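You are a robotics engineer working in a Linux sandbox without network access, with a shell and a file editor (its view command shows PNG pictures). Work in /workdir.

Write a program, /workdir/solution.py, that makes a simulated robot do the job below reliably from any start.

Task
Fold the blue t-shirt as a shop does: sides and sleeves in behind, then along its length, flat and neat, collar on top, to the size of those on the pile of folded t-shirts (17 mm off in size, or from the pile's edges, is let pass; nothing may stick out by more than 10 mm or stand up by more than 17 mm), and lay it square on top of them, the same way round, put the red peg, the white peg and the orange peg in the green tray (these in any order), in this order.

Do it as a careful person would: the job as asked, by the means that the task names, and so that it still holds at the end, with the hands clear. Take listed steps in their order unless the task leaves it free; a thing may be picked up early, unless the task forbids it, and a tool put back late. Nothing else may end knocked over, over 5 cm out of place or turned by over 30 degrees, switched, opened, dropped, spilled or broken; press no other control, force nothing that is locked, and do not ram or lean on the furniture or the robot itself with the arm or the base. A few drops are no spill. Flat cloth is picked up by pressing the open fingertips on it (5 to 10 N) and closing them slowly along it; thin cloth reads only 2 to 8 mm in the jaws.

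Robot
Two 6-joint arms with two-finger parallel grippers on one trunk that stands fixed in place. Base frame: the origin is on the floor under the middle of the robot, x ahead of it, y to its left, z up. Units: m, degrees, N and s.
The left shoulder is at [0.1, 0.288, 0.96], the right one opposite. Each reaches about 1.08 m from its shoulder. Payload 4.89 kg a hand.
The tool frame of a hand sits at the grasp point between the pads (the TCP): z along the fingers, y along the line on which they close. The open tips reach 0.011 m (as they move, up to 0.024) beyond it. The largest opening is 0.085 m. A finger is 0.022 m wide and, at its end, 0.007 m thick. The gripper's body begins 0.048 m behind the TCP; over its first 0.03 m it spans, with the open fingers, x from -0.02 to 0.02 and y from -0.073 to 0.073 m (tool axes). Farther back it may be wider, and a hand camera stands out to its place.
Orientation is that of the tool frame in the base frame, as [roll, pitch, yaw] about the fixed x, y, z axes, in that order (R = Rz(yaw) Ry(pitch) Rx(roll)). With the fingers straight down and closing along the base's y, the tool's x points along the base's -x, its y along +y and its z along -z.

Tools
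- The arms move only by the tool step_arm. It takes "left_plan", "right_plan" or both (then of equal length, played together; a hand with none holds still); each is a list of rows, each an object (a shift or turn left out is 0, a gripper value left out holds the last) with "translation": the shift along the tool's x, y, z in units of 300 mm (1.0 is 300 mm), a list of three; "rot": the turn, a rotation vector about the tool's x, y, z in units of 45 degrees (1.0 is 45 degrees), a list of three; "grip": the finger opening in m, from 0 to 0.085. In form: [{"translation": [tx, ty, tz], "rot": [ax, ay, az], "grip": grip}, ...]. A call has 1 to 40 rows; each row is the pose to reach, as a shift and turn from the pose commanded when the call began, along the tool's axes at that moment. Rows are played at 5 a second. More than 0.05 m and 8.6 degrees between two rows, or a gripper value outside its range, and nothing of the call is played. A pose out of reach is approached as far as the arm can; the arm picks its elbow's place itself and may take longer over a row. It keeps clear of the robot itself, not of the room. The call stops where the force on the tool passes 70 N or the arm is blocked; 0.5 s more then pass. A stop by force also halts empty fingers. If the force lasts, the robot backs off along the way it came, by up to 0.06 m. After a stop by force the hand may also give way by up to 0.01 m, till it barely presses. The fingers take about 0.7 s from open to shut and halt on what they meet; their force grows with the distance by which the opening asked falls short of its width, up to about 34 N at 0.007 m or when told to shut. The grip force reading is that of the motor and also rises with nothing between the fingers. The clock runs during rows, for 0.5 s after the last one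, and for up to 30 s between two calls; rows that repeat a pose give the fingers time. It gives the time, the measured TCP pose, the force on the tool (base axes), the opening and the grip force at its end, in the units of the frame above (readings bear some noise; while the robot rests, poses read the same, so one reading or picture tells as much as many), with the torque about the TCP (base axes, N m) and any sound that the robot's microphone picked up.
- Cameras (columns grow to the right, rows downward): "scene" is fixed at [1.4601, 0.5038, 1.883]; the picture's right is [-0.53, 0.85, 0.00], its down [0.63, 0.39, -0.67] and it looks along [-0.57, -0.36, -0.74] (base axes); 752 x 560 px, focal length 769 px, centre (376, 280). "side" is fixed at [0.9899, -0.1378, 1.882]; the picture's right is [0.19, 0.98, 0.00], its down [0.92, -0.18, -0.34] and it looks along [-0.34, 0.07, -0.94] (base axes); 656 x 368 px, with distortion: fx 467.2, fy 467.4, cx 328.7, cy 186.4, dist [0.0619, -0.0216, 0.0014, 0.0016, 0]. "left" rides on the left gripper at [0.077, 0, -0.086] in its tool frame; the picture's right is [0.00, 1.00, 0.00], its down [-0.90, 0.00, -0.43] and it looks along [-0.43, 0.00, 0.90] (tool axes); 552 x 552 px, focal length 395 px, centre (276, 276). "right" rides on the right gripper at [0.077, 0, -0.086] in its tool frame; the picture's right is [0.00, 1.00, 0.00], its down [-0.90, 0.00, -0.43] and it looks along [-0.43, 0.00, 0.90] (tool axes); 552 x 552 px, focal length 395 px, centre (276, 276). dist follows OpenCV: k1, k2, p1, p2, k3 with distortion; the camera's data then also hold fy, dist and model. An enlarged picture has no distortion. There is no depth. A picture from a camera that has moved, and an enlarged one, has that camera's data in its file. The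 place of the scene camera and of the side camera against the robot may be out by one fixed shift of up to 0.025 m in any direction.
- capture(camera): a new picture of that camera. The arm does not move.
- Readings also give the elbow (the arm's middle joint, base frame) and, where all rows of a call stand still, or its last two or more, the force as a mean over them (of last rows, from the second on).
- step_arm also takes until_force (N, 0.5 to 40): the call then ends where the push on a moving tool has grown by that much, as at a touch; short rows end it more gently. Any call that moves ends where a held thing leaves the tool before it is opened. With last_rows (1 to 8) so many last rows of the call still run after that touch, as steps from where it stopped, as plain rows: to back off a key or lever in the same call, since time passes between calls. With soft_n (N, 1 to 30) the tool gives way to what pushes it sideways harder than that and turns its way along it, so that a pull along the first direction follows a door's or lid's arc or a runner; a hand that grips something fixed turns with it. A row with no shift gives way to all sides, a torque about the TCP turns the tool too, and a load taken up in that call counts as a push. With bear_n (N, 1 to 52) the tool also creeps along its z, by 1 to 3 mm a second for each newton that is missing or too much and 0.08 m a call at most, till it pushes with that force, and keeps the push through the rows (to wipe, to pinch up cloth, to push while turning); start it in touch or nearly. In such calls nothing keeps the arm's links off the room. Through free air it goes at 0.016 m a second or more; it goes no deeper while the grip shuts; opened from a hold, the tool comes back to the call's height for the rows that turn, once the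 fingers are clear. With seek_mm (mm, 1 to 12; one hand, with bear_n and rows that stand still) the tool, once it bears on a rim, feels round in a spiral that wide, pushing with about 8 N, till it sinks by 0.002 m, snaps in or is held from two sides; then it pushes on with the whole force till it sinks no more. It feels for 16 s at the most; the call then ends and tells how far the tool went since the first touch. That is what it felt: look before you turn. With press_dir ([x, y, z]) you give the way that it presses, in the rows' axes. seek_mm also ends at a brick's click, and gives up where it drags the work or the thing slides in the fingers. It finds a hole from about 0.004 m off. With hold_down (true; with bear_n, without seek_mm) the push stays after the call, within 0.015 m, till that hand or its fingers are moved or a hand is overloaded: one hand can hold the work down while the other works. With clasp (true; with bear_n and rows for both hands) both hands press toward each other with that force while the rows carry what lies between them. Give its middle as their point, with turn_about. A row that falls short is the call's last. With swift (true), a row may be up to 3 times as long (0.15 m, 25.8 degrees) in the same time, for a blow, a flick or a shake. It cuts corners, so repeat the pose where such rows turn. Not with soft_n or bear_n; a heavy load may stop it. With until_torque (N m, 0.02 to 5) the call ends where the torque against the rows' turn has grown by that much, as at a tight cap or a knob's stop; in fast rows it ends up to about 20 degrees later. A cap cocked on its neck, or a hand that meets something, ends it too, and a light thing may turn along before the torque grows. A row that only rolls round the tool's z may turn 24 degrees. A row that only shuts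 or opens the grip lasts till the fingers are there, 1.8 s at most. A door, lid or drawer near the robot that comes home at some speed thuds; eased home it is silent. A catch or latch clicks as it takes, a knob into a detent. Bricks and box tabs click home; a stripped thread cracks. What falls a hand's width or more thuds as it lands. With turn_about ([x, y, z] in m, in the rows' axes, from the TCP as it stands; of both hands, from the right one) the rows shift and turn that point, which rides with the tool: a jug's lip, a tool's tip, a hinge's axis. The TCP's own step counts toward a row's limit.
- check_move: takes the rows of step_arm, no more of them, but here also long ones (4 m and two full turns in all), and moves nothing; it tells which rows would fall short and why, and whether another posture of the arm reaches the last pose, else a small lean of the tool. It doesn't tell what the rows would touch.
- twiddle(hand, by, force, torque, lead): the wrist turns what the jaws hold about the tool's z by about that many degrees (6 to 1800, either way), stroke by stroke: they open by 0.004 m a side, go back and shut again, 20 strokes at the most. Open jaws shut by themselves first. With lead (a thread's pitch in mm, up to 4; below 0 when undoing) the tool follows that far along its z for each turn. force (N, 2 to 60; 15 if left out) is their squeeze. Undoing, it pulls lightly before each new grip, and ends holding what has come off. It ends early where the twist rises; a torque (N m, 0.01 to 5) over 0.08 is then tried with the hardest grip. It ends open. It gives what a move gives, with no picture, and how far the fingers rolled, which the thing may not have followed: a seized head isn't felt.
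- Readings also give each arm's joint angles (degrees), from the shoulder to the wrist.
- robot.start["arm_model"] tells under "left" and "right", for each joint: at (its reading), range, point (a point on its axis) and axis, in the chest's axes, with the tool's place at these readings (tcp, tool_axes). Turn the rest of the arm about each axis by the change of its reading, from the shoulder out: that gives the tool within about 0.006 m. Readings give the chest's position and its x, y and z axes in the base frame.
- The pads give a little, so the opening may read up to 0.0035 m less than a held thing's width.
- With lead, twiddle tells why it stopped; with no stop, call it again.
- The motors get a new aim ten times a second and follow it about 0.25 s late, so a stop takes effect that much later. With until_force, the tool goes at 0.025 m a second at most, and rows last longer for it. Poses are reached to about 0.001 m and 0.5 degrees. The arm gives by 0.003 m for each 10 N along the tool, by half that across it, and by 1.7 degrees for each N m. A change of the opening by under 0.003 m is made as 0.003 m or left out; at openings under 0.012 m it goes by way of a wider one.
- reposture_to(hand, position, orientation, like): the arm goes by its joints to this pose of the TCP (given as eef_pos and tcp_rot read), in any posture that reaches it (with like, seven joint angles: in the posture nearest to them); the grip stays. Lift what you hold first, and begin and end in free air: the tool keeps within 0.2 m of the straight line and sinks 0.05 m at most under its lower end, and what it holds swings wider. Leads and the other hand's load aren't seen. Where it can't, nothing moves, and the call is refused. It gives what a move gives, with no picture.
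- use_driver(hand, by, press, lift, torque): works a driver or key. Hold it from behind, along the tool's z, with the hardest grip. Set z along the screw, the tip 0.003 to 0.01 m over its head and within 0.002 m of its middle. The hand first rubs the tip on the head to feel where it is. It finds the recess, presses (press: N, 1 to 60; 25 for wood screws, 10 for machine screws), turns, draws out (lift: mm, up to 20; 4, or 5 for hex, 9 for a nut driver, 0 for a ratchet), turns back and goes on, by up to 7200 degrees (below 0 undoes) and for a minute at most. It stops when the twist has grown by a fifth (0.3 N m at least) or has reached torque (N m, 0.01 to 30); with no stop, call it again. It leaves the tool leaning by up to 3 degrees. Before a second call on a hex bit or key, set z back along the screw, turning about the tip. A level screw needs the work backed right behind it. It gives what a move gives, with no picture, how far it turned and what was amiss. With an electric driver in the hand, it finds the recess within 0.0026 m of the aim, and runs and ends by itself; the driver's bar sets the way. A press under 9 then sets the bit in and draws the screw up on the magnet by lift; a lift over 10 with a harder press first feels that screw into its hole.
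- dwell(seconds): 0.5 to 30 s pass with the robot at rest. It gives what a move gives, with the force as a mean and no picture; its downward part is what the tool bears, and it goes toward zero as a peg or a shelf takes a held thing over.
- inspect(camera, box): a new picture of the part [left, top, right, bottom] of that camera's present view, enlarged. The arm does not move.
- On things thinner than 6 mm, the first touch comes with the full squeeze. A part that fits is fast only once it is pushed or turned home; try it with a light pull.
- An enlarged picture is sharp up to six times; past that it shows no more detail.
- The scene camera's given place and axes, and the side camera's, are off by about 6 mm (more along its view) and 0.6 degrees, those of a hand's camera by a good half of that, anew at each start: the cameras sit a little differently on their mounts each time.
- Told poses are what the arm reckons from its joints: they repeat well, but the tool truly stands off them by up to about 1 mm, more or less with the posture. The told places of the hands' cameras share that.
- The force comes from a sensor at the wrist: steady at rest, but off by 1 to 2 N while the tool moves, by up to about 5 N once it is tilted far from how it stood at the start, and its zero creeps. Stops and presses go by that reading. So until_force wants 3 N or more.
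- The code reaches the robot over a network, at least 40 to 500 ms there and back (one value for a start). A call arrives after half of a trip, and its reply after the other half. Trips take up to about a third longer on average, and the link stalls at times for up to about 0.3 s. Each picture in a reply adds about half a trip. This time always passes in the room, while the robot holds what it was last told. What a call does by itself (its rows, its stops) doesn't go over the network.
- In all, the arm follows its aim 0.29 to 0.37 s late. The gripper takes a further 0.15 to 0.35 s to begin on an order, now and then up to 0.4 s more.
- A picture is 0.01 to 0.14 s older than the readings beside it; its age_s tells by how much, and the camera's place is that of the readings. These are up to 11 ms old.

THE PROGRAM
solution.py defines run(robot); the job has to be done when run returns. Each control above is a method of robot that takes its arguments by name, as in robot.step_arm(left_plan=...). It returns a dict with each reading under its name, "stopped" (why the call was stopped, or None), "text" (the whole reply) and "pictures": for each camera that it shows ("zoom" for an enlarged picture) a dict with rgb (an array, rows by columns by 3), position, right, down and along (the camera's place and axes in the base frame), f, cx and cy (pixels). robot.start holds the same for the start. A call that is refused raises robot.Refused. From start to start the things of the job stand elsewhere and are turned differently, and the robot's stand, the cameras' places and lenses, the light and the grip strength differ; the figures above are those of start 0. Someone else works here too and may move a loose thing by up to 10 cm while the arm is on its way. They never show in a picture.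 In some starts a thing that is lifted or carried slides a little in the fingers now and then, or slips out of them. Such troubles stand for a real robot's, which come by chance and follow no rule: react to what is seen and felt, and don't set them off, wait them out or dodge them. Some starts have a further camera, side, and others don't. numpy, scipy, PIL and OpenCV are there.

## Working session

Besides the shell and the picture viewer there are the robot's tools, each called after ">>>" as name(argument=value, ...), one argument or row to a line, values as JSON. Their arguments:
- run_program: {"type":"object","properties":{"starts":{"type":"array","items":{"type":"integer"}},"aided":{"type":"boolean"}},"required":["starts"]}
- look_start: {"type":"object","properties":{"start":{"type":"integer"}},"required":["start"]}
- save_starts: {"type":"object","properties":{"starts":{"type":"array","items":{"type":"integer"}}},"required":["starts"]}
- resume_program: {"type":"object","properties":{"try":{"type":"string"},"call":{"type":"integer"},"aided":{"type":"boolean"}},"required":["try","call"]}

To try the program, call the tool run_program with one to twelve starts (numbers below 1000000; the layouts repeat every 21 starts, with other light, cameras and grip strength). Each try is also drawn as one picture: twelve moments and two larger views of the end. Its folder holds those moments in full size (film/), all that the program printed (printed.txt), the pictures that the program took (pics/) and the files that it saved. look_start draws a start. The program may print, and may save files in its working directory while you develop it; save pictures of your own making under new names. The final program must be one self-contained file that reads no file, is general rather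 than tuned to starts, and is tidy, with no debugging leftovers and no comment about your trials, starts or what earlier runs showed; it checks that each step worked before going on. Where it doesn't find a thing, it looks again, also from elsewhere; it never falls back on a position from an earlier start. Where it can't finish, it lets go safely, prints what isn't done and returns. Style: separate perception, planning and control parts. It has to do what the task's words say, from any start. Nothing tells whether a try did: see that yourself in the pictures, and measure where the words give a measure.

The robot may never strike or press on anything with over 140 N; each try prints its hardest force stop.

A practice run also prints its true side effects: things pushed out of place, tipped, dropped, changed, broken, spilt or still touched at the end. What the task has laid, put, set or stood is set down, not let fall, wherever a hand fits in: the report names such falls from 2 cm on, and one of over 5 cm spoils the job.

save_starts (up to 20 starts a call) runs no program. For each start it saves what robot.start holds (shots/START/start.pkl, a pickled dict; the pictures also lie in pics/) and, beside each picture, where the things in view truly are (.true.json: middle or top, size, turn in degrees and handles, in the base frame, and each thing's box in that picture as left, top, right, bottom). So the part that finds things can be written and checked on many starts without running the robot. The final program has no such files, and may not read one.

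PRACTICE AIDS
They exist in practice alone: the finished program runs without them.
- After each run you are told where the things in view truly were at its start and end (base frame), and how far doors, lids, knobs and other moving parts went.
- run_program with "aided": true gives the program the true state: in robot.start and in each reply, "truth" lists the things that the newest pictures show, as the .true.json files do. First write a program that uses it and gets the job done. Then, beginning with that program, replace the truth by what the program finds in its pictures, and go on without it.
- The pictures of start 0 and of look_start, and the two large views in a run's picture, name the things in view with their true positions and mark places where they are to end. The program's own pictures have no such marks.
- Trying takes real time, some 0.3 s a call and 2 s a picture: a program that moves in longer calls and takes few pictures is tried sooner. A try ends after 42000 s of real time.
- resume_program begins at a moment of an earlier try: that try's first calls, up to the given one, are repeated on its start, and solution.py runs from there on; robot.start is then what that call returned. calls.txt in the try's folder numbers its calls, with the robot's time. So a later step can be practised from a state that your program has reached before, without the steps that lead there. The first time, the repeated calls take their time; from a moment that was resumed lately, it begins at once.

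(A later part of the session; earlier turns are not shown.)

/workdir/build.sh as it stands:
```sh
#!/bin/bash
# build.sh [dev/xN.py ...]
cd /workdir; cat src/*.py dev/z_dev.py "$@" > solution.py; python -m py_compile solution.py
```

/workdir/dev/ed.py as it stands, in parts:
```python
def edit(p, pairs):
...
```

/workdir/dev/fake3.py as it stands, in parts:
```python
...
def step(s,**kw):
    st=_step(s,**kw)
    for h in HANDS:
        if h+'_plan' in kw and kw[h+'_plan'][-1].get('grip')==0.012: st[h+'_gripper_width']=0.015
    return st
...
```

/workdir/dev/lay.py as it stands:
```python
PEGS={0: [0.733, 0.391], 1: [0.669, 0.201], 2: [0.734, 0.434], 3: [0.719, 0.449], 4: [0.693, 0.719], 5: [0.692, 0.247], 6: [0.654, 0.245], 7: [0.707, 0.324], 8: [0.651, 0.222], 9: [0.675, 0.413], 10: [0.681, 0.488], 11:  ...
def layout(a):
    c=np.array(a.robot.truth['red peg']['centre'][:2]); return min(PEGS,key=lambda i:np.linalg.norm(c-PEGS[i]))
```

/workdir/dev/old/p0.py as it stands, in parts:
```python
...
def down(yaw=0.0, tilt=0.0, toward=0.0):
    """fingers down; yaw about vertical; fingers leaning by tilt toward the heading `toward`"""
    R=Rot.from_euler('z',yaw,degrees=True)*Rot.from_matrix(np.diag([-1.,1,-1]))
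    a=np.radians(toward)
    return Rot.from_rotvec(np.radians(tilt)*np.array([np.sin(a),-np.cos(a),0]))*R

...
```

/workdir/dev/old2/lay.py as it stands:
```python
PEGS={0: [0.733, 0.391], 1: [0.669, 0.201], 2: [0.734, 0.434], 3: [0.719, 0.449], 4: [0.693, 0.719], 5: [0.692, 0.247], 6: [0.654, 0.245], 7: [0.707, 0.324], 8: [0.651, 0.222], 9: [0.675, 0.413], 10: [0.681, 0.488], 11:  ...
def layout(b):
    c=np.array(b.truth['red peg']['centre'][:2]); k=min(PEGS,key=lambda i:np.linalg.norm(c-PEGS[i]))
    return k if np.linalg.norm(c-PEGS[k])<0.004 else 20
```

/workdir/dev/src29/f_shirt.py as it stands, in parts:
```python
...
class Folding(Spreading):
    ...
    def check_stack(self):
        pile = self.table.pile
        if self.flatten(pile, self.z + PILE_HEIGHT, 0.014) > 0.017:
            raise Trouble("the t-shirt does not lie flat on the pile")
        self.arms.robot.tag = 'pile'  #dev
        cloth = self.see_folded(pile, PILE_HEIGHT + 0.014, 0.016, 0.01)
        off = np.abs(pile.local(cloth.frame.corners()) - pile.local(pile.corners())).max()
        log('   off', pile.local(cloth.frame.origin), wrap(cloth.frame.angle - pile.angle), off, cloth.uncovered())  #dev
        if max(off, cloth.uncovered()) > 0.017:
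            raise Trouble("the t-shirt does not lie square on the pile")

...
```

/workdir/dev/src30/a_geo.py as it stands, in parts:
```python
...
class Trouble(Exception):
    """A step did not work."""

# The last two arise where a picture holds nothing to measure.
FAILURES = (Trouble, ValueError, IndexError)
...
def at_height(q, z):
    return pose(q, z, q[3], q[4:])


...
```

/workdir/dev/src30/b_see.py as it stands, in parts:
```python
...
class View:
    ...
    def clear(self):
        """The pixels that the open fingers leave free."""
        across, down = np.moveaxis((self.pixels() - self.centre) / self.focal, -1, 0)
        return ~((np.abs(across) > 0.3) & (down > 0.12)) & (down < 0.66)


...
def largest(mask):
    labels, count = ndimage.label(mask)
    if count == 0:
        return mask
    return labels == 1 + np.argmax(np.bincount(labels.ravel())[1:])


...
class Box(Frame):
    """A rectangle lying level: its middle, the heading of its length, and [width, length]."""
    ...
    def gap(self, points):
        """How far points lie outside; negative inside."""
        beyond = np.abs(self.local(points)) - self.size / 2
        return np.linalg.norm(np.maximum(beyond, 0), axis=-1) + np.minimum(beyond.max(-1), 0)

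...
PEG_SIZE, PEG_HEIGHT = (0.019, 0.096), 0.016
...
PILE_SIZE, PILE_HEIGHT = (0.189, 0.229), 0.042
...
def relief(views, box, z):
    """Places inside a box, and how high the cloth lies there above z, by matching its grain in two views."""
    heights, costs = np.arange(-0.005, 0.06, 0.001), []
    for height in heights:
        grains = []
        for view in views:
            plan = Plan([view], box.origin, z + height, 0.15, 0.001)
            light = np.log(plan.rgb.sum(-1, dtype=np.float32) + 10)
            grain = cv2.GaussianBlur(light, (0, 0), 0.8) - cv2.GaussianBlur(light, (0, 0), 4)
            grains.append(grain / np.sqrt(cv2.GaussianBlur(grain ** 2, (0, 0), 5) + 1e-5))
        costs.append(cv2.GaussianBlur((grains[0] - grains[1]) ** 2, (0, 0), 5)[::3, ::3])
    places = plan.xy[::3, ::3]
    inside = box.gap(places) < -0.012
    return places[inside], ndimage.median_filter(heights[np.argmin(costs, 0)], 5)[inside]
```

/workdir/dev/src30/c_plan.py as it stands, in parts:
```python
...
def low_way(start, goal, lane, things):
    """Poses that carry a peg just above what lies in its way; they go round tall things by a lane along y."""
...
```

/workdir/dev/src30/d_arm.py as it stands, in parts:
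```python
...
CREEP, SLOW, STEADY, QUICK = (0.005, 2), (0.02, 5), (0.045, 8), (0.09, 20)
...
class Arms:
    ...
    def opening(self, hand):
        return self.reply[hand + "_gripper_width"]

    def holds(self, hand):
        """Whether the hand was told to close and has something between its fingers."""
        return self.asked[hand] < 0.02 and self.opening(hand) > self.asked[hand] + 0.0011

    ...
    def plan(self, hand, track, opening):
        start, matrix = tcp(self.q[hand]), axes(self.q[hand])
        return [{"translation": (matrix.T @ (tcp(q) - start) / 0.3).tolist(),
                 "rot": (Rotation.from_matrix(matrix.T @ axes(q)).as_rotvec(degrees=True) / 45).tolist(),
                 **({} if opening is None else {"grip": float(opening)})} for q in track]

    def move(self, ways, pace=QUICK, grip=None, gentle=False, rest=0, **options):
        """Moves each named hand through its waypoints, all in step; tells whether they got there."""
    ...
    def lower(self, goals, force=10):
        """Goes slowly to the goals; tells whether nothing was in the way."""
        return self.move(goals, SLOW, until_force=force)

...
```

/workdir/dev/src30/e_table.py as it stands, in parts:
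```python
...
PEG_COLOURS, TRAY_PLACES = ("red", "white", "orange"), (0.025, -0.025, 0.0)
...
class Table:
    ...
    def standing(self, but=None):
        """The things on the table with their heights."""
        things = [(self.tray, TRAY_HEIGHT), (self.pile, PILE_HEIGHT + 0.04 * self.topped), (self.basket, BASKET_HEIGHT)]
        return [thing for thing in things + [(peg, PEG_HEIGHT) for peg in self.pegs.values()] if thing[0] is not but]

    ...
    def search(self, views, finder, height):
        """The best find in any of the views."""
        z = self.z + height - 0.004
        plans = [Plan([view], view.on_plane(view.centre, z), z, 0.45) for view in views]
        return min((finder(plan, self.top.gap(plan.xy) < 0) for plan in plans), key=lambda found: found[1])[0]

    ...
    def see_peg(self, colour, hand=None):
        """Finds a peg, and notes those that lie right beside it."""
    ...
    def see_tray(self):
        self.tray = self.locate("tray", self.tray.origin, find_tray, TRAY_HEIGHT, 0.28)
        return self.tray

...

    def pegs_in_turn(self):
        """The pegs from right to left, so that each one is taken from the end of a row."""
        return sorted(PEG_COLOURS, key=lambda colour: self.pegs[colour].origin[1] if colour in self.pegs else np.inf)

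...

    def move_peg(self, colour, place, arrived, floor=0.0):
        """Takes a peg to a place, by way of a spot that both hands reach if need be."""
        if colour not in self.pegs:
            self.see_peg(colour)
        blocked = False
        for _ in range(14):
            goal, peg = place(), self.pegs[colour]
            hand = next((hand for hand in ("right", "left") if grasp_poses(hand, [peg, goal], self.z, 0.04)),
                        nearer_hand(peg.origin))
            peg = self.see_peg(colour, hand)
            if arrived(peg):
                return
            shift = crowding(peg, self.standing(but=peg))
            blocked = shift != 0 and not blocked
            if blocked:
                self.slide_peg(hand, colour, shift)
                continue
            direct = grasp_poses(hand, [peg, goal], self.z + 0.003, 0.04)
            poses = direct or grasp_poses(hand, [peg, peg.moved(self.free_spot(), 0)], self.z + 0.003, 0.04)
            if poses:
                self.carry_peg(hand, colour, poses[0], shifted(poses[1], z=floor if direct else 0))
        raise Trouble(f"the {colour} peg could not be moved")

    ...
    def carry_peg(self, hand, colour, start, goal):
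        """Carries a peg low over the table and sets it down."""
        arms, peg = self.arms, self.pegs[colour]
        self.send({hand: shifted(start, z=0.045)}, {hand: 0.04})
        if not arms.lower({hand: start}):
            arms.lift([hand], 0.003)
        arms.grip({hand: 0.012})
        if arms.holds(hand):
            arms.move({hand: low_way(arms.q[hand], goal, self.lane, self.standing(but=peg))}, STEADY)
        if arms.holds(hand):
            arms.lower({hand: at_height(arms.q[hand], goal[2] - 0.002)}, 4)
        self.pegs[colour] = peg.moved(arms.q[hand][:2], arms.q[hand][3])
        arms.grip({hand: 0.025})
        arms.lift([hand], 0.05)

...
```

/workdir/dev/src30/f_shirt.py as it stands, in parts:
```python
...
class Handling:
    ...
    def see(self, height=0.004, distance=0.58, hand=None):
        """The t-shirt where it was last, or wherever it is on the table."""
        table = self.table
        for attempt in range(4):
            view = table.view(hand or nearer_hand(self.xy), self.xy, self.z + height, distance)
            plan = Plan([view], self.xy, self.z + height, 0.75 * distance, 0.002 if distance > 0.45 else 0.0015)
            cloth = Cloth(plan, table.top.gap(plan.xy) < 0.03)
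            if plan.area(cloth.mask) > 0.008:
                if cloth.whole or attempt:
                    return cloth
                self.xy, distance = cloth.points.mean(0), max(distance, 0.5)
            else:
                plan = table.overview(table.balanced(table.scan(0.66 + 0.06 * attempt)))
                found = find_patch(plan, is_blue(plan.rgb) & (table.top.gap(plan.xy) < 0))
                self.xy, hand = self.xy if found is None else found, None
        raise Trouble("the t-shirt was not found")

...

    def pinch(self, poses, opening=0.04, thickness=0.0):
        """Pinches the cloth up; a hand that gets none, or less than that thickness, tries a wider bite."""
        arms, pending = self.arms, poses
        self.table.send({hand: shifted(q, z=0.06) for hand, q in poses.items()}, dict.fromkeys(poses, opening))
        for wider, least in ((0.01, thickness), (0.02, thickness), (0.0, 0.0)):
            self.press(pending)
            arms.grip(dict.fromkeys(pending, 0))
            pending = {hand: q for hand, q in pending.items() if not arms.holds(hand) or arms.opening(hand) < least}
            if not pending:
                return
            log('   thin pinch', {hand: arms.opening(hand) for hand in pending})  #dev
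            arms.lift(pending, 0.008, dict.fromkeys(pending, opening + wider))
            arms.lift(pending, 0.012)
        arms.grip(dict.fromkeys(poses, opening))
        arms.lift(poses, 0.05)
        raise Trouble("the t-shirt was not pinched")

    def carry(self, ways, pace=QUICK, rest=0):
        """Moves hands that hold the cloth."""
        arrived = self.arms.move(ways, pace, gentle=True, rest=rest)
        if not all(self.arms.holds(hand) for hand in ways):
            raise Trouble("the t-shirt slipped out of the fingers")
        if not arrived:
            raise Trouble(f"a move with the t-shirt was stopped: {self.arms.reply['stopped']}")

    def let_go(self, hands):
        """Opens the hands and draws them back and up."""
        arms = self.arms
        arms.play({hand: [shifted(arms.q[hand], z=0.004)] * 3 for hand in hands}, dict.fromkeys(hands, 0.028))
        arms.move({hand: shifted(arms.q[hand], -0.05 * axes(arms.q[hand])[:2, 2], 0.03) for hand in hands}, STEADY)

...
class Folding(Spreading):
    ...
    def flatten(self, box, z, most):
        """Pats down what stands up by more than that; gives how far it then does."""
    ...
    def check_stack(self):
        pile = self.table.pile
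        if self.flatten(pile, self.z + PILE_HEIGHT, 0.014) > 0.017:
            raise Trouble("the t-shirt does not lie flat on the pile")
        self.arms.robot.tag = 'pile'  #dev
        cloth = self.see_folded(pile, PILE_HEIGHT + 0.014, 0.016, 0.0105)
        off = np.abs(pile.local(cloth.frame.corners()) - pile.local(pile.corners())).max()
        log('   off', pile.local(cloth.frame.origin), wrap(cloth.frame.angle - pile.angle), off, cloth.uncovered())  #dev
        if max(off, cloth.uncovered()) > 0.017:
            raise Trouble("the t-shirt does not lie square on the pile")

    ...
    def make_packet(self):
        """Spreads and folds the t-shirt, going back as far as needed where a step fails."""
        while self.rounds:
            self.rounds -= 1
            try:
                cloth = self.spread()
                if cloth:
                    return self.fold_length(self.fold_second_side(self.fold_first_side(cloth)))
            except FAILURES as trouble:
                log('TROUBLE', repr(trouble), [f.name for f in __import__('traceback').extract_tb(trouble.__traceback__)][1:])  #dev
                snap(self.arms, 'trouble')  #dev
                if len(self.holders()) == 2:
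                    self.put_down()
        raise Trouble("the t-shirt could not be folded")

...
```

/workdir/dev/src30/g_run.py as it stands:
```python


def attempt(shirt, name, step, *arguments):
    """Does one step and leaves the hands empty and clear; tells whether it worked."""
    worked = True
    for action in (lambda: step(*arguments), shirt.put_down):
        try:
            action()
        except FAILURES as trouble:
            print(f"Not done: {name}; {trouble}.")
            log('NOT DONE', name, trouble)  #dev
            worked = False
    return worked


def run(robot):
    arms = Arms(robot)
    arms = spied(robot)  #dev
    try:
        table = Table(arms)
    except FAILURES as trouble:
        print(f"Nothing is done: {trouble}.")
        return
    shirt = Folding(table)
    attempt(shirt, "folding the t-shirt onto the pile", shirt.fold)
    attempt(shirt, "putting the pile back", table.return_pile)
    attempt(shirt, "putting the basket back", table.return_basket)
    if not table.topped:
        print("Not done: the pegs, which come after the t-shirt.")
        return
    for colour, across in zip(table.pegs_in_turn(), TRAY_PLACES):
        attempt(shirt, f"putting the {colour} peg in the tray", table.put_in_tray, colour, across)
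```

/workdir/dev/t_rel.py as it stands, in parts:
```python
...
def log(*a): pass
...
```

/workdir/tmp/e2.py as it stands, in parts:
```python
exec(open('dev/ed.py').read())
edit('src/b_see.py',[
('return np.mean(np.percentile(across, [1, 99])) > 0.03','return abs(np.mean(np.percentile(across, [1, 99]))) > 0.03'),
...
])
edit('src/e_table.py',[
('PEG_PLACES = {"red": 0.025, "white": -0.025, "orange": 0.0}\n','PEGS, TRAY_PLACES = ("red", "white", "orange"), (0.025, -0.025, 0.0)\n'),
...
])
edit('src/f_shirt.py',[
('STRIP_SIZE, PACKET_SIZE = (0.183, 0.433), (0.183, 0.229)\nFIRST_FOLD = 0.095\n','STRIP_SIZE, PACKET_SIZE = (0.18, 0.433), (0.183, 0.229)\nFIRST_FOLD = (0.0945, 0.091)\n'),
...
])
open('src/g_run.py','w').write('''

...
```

```bash
cd /workdir && cat > /tmp/e.py <<'EOF'
exec(open('dev/ed.py').read())
edit('src/a_geo.py',[('''# The last two arise''','''class Lost(Exception):
    """The t-shirt is nowhere on the table, so that no further try can help."""


# The last two arise''')])
edit('src/b_see.py',[('''    places = plan.xy[::3, ::3]
    inside = box.gap(places) < -0.012
    return places[inside], ndimage.median_filter(heights[np.argmin(costs, 0)], 5)[inside]''',
'''    places, surface = plan.xy[::3, ::3], ndimage.median_filter(heights[np.argmin(costs, 0)], 5)
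    unbroken = largest((box.gap(places) < -0.012) & (ndimage.morphological_gradient(surface, 3) < 0.0125))
    return places[unbroken], surface[unbroken]''')])
edit('src/d_arm.py',[('self.opening(hand) > self.asked[hand] + 0.0011','self.opening(hand) > 1.08 * self.asked[hand] + 0.0005')])
edit('src/e_table.py',[
(('    def pegs_in_turn(self):','    def move_peg('),'''    def fill_tray(self):
        """Puts the pegs in the tray, each from the right end of their row, till it sees them all lying in it."""
        missing = sorted(PEG_COLOURS, key=lambda colour: self.pegs[colour].origin[1] if colour in self.pegs else np.inf)
        places = dict(zip(missing, TRAY_PLACES))
        for _ in range(3):
            for colour in missing:
                with contextlib.suppress(*FAILURES):
                    self.put_in_tray(colour, places[colour])
            missing = list(places)
            for colour in places:
                with contextlib.suppress(*FAILURES):
                    if self.in_tray(self.see_peg(colour)):
                        missing.remove(colour)
            if not missing:
                return
        raise Trouble(f"not seen in it: {', '.join(missing)}")

    def in_tray(self, peg):
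        return self.tray.gap(peg.place([[0, 0.04], [0, -0.04]])).max() < -0.004

    def put_in_tray(self, colour, across):
        def place():
            tray = self.see_tray()
            return Box(tray.place([across * np.sign(tray.across[0]), 0]), tray.angle, PEG_SIZE)

        self.move_peg(colour, place, self.in_tray, 0.004)

'''),
('''            blocked = shift != 0 and not blocked
''','''            blocked = shift != 0 and not blocked and self.tray.gap(peg.origin) > 0
'''),
('''        """Carries a peg low over the table and sets it down."""''','''        """Carries a peg low over the table and sets it down; takes it back if something is in its way there."""'''),
('''        if arms.holds(hand):
            arms.move({hand: low_way(arms.q[hand], goal, self.lane, self.standing(but=peg))}, STEADY)
        if arms.holds(hand):
            arms.lower({hand: at_height(arms.q[hand], goal[2] - 0.002)}, 4)
''','''        for place in (goal, start) if self.tray.gap(peg.origin) > 0 else (goal,):
            if arms.holds(hand):
                arms.move({hand: low_way(arms.q[hand], place, self.lane, self.standing(but=peg))}, STEADY)
            if arms.holds(hand):
                arms.lower({hand: at_height(arms.q[hand], place[2] - 0.002)}, 4)
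            if arms.q[hand][2] < place[2] + 0.006:
                break
            log('   peg early', arms.q[hand][2] - place[2])  #dev
'''),
])
edit('src/f_shirt.py',[
('raise Trouble("the t-shirt was not found")','raise Lost("the t-shirt was not found")'),
('opening=0.04, thickness=0.0):','opening=0.04, thickness=0.0014):'),
('''        if not all(self.arms.holds(hand) for hand in ways):
            raise Trouble("the t-shirt slipped''','''        if empty := [hand for hand in ways if not self.arms.holds(hand)]:
            self.let_go(empty)
            raise Trouble("the t-shirt slipped'''),
('self.flatten(pile, self.z + PILE_HEIGHT, 0.014) > 0.017:','self.flatten(pile, self.z + PILE_HEIGHT, 0.0125) > 0.0135:'),
('PILE_HEIGHT + 0.014, 0.016, 0.0105)','PILE_HEIGHT + 0.014, 0.016, 0.01)'),
])
edit('src/g_run.py',[
('''        except FAILURES as trouble:
            print(f"Not done: {name}''','''        except (*FAILURES, Lost) as trouble:
            print(f"Not done: {name}'''),
('''    if not table.topped:
        print("Not done: the pegs, which come after the t-shirt.")
        return
    for colour, across in zip(table.pegs_in_turn(), TRAY_PLACES):
        attempt(shirt, f"putting the {colour} peg in the tray", table.put_in_tray, colour, across)''',
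'''    if table.topped:
        attempt(shirt, "putting the pegs in the tray", table.fill_tray)
    else:
        print("Not done: putting the pegs in the tray, which comes after the t-shirt.")'''),
('def attempt(shirt, name, step, *arguments):\n    """Does one step and leaves the hands empty and clear; tells whether it worked."""\n    worked = True\n    for action in (lambda: step(*arguments), shirt.put_down):','def attempt(shirt, name, step):\n    """Does one step, says so if it fails, and leaves the hands empty and clear."""\n    for action in (step, shirt.put_down):'),
("            worked = False\n    return worked\n",""),
])
EOF
python /tmp/e.py && cat src/g_run.py && sed -n 1,60p dev/fake3.py && cat dev/ed.py
```

```text
def attempt(shirt, name, step):
    """Does one step, says so if it fails, and leaves the hands empty and clear."""
    for action in (step, shirt.put_down):
        try:
            action()
        except (*FAILURES, Lost) as trouble:
            print(f"Not done: {name}; {trouble}.")
            log('NOT DONE', name, trouble)  #dev


def run(robot):
    arms = Arms(robot)
    arms = spied(robot)  #dev
    try:
        table = Table(arms)
    except FAILURES as trouble:
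        print(f"Nothing is done: {trouble}.")
        return
    shirt = Folding(table)
    attempt(shirt, "folding the t-shirt onto the pile", shirt.fold)
    attempt(shirt, "putting the pile back", table.return_pile)
    attempt(shirt, "putting the basket back", table.return_basket)
    if table.topped:
        attempt(shirt, "putting the pegs in the tray", table.fill_tray)
    else:
        print("Not done: putting the pegs in the tray, which comes after the t-shirt.")
"""dry run of the whole chain with ideal perception: fake3.py "[layouts]" collar_side"""
exec(open('/workdir/dev/fake.py').read())
import glob,traceback,time
CS=int(sys.argv[2]) if len(sys.argv)>2 else 1
def truth(n): return json.load(open(glob.glob(f'/workdir/runs/01[45]_start{n}')[0]+'/all.json'))
ST={}
def fake_table(T):
    def init(s,arms):
        s.arms,s.z=arms,0.74; tx,ty=T['peg dish']['top'][:2]
        s.pile_home=s.basket_home=None; s.topped=False
        s.top=Box([tx+0.25,ty+0.3875],90,[0.7,1.325]); s.edge=tx-0.1; s.lane=s.edge+0.07
        yaw=lambda n:T[n].get('yaw',T[n].get('yaw_deg',0))
        s.tray=Box([tx,ty],90,TRAY_SIZE)
        s.pegs={c:Box(T[c+' peg']['centre'],yaw(c+' peg'),PEG_SIZE) for c in PEG_COLOURS}
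        s.basket=Box(T['wicker basket']['centre'],wrap(yaw('wicker basket'),180),BASKET_SIZE)
        s.pile=Box(T['folded red t-shirt']['centre'],(yaw('folded red t-shirt')+270)%360,PILE_SIZE)
        print('  pile',s.pile.origin,s.pile.angle,'basket',s.basket.origin,s.basket.angle,'tray',tx,ty); ST.update(k=0,t=s)
    Table.__init__=init
    def locate(s,name,xy,finder,height,distance=0.42,hand=None):
        s.view(hand or s.free_hand(xy),xy,s.z+height,distance)
        return s.pile if 'pile' in name else s.basket if 'basket' in name else s.tray if name=='tray' else s.pegs[name.split()[0]]
    Table.locate=locate
def drawn(xy,poly,z=0.745,half=0.45):
    plan=Plan([],xy,z,half); plan.seen[:]=True; plan.rgb[:]=(160,120,70)
    cv2.fillPoly(plan.rgb,[np.round((np.array(poly)-plan.corner)/plan.step)[:,::-1].astype('i4')],(40,90,200)); return Cloth(plan,True)
def folded_half(w,l): return [(0,0.013),(0.052,0),(w/2,0.016),(w/2,l),(0,l)]
G['relief']=lambda v,b,z:(b.place([[0.05,0.05],[0,0],[0,0.01]]),np.array([0.032,0.02,0.02]))
def full(half): return [np.array(p) for p in half]+[np.array(p)*[-1,1] for p in half[::-1]]
def see(s,height=0.004,distance=0.58,hand=None):
    xy=s.xy; s.table.view(hand or nearer_hand(xy),xy,s.z+height,distance); t=s.arms.robot.tag; e=s.edge
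    if t=='state': ST['k']+=1; t=['basket','d2','down','up'][min(ST['k'],4)-1]
    if t=='basket': return drawn(xy,xy+np.array([[.1,.1],[.1,-.1],[-.1,-.1],[-.1,.1]]))
    if t=='d2':
        best=None
        for side in (1,-1):
            for ang in range(0,360):
                f=Frame((0,0),ang,side); a,b=f.place(Cut.CUFF_TOP*[-1,1]),f.place(Cut.HEM)
                if abs(a[0]-b[0])<0.01 and f.place(Cut.CUFF_TOP)[0]>a[0] and (a[1]-b[1])*CS>0: best=Frame(np.array([e+0.065,xy[1]])-(a+b)/2,ang,side)
        return drawn(xy,best.place([Cut.CUFF_TOP*[-1,1],Cut.SHOULDER*[-1,1],Cut.COLLAR*[-1,1]]+Cut.HALF[:7]+[(0,0.3)]))
    F=lambda x:Frame([e+x,s.sheet_y(CS)+0.21*CS],-90*CS,CS)
    if t in('up','down'):
        c=drawn(xy,F(0.18).place(Cut.HALF+[(-0.14,0.42),(-0.14,0.045),Cut.COLLAR*[-1,1]])); c.shows_print=lambda:t=='up'; c.is_twisted=lambda:False; return c
    if t=='one': return drawn(xy,F(0.125).place(Cut.HALF+[(-0.092,0.42),(-0.092,0.02),Cut.COLLAR*[-1,1]]))
    if t=='strip': return drawn(xy,F(0.125).place(full(folded_half(0.183,0.43))))
    ang=s.table.pile.angle if s.table.topped else 90*CS if t=='front' else 270
    return drawn(xy,Frame(np.array(xy)-0.114*unit(ang),ang).place(full(folded_half(0.184,0.228))))
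Handling.see=see
G['lowest_point']=lambda v:(np.r_[ST['t'].edge+0.14,0.0,0.87],np.array([0.01,0.02]))
G['snap']=lambda *a:None
G['true']=lambda *a:None
_log0=G['log']
def lg(*a):
    if any(k in str(a[0]) for k in('pinch off','stage','push','TROUBLE','NOT')): print(*a)
    _log0(*a)
G['log']=lg
_T=G['Trouble'].__init__
def ti(s,*a):
    print('   at',[f.name for f in traceback.extract_stack()[-6:-1]]); _T(s,*a)
G['Trouble'].__init__=ti
def capture(s,camera):
def edit(p, pairs):
    s=open(p).read()
    for a,b in pairs:
        if isinstance(a,tuple):
            i=s.index(a[0]); j=s.index(a[1],i) if a[1] else len(s); s=s[:i]+b+s[j:]
        else:
            assert s.count(a)==1,(p,a,s.count(a)); s=s.replace(a,b)
    open(p,'w').write(s)
```

```bash
cd /workdir && ./build.sh dev/lay.py && (time python dev/fake3.py "list(range(20))" 1 > /tmp/f1.txt 2>&1 & python dev/fake3.py "list(range(20))" -1 > /tmp/f2.txt 2>&1; wait); grep -vE "^  pile|push|pinch off" /tmp/f1.txt | cut -c1-200 | head -50; echo; grep -vE "^  pile|push|pinch off" /tmp/f2.txt | cut -c1-200 | head -50
```

```text
layout 0
   park [0.7  0.42]   park [ 0.7  -0.38]   park [ 0.7   -0.655]   at ['attempt', 'fold', 'make_room', 'park_pegs', 'move_peg']
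   at ['run', 'attempt', 'fill_tray', 'put_in_tray', 'move_peg']
   at ['run', 'attempt', 'fill_tray', 'put_in_tray', 'move_peg']
   at ['run', 'attempt', 'fill_tray', 'put_in_tray', 'move_peg']
   at ['run', 'attempt', 'fill_tray', 'put_in_tray', 'move_peg']
   at ['run', 'attempt', 'fill_tray', 'put_in_tray', 'move_peg']
   at ['run', 'attempt', 'fill_tray', 'put_in_tray', 'move_peg']
   at ['run', 'attempt', 'fill_tray', 'put_in_tray', 'move_peg']
   at ['run', 'attempt', 'fill_tray', 'put_in_tray', 'move_peg']
   at ['run', 'attempt', 'fill_tray', 'put_in_tray', 'move_peg']
   at ['<module>', 'run', 'attempt', 'fill_tray']
Not done: putting the pegs in the tray; not seen in it: white, orange, red.
NOT DONE putting the pegs in the tray not seen in it: white, orange, red
  clock 3279 calls 1803 cpu 23
layout 1
   park [ 0.65 -0.42]   park [ 0.65 -0.47]   at ['attempt', 'fold', 'make_room', 'park_pegs', 'move_peg']
   park [ 0.65 -0.47]   at ['attempt', 'fold', 'make_room', 'park_pegs', 'move_peg']
   at ['run', 'attempt', 'fill_tray', 'put_in_tray', 'move_peg']
   at ['run', 'attempt', 'fill_tray', 'put_in_tray', 'move_peg']
   at ['run', 'attempt', 'fill_tray', 'put_in_tray', 'move_peg']
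   at ['run', 'attempt', 'fill_tray', 'put_in_tray', 'move_peg']
   at ['run', 'attempt', 'fill_tray', 'put_in_tray', 'move_peg']
   at ['run', 'attempt', 'fill_tray', 'put_in_tray', 'move_peg']
   at ['run', 'attempt', 'fill_tray', 'put_in_tray', 'move_peg']
   at ['run', 'attempt', 'fill_tray', 'put_in_tray', 'move_peg']
   at ['run', 'attempt', 'fill_tray', 'put_in_tray', 'move_peg']
   at ['<module>', 'run', 'attempt', 'fill_tray']
Not done: putting the pegs in the tray; not seen in it: orange, white, red.
NOT DONE putting the pegs in the tray not seen in it: orange, white, red
  clock 4113 calls 1938 cpu 29
layout 2
   park [0.7   0.435]   at ['attempt', 'fold', 'make_room', 'park_pegs', 'move_peg']
   park [0.7   0.525]   at ['attempt', 'fold', 'make_room', 'park_pegs', 'move_peg']
   park [0.7   0.525]   at ['attempt', 'fold', 'make_room', 'park_pegs', 'move_peg']
   at ['run', 'attempt', 'fill_tray', 'put_in_tray', 'move_peg']
   at ['run', 'attempt', 'fill_tray', 'put_in_tray', 'move_peg']
   at ['run', 'attempt', 'fill_tray', 'put_in_tray', 'move_peg']
   at ['run', 'attempt', 'fill_tray', 'put_in_tray', 'move_peg']
   at ['run', 'attempt', 'fill_tray', 'put_in_tray', 'move_peg']
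   at ['run', 'attempt', 'fill_tray', 'put_in_tray', 'move_peg']
   at ['run', 'attempt', 'fill_tray', 'put_in_tray', 'move_peg']
   at ['run', 'attempt', 'fill_tray', 'put_in_tray', 'move_peg']
   at ['run', 'attempt', 'fill_tray', 'put_in_tray', 'move_peg']
   at ['<module>', 'run', 'attempt', 'fill_tray']
Not done: putting the pegs in the tray; not seen in it: orange, white, red.
NOT DONE putting the pegs in the tray not seen in it: orange, white, red
  clock 3892 calls 2063 cpu 24
layout 3
   park [0.7   0.505]   at ['attempt', 'fold', 'make_room', 'park_pegs', 'move_peg']

layout 0
   park [0.7  0.42]   park [ 0.7  -0.38]   park [ 0.7   -0.655]   at ['attempt', 'fold', 'make_room', 'park_pegs', 'move_peg']
   at ['run', 'attempt', 'fill_tray', 'put_in_tray', 'move_peg']
   at ['run', 'attempt', 'fill_tray', 'put_in_tray', 'move_peg']
   at ['run', 'attempt', 'fill_tray', 'put_in_tray', 'move_peg']
   at ['run', 'attempt', 'fill_tray', 'put_in_tray', 'move_peg']
   at ['run', 'attempt', 'fill_tray', 'put_in_tray', 'move_peg']
   at ['run', 'attempt', 'fill_tray', 'put_in_tray', 'move_peg']
   at ['run', 'attempt', 'fill_tray', 'put_in_tray', 'move_peg']
   at ['run', 'attempt', 'fill_tray', 'put_in_tray', 'move_peg']
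   at ['run', 'attempt', 'fill_tray', 'put_in_tray', 'move_peg']
   at ['<module>', 'run', 'attempt', 'fill_tray']
Not done: putting the pegs in the tray; not seen in it: white, orange, red.
NOT DONE putting the pegs in the tray not seen in it: white, orange, red
  clock 3272 calls 1803 cpu 24
layout 1
   park [ 0.65 -0.42]   park [ 0.65 -0.47]   at ['attempt', 'fold', 'make_room', 'park_pegs', 'move_peg']
   park [ 0.65 -0.47]   at ['attempt', 'fold', 'make_room', 'park_pegs', 'move_peg']
   at ['run', 'attempt', 'fill_tray', 'put_in_tray', 'move_peg']
   at ['run', 'attempt', 'fill_tray', 'put_in_tray', 'move_peg']
   at ['run', 'attempt', 'fill_tray', 'put_in_tray', 'move_peg']
   at ['run', 'attempt', 'fill_tray', 'put_in_tray', 'move_peg']
   at ['run', 'attempt', 'fill_tray', 'put_in_tray', 'move_peg']
   at ['run', 'attempt', 'fill_tray', 'put_in_tray', 'move_peg']
   at ['run', 'attempt', 'fill_tray', 'put_in_tray', 'move_peg']
   at ['run', 'attempt', 'fill_tray', 'put_in_tray', 'move_peg']
   at ['run', 'attempt', 'fill_tray', 'put_in_tray', 'move_peg']
   at ['<module>', 'run', 'attempt', 'fill_tray']
Not done: putting the pegs in the tray; not seen in it: orange, white, red.
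NOT DONE putting the pegs in the tray not seen in it: orange, white, red
  clock 4104 calls 1938 cpu 29
layout 2
   park [0.7   0.435]   at ['attempt', 'fold', 'make_room', 'park_pegs', 'move_peg']
   park [0.7   0.525]   at ['attempt', 'fold', 'make_room', 'park_pegs', 'move_peg']
   park [0.7   0.525]   at ['attempt', 'fold', 'make_room', 'park_pegs', 'move_peg']
   at ['run', 'attempt', 'fill_tray', 'put_in_tray', 'move_peg']
   at ['run', 'attempt', 'fill_tray', 'put_in_tray', 'move_peg']
   at ['run', 'attempt', 'fill_tray', 'put_in_tray', 'move_peg']
   at ['run', 'attempt', 'fill_tray', 'put_in_tray', 'move_peg']
   at ['run', 'attempt', 'fill_tray', 'put_in_tray', 'move_peg']
   at ['run', 'attempt', 'fill_tray', 'put_in_tray', 'move_peg']
   at ['run', 'attempt', 'fill_tray', 'put_in_tray', 'move_peg']
   at ['run', 'attempt', 'fill_tray', 'put_in_tray', 'move_peg']
   at ['run', 'attempt', 'fill_tray', 'put_in_tray', 'move_peg']
   at ['<module>', 'run', 'attempt', 'fill_tray']
Not done: putting the pegs in the tray; not seen in it: orange, white, red.
NOT DONE putting the pegs in the tray not seen in it: orange, white, red
  clock 3885 calls 2063 cpu 24
layout 3
   park [0.7   0.505]   at ['attempt', 'fold', 'make_room', 'park_pegs', 'move_peg']
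real	8m34.140s
user	8m25.356s
sys	0m3.302s
```

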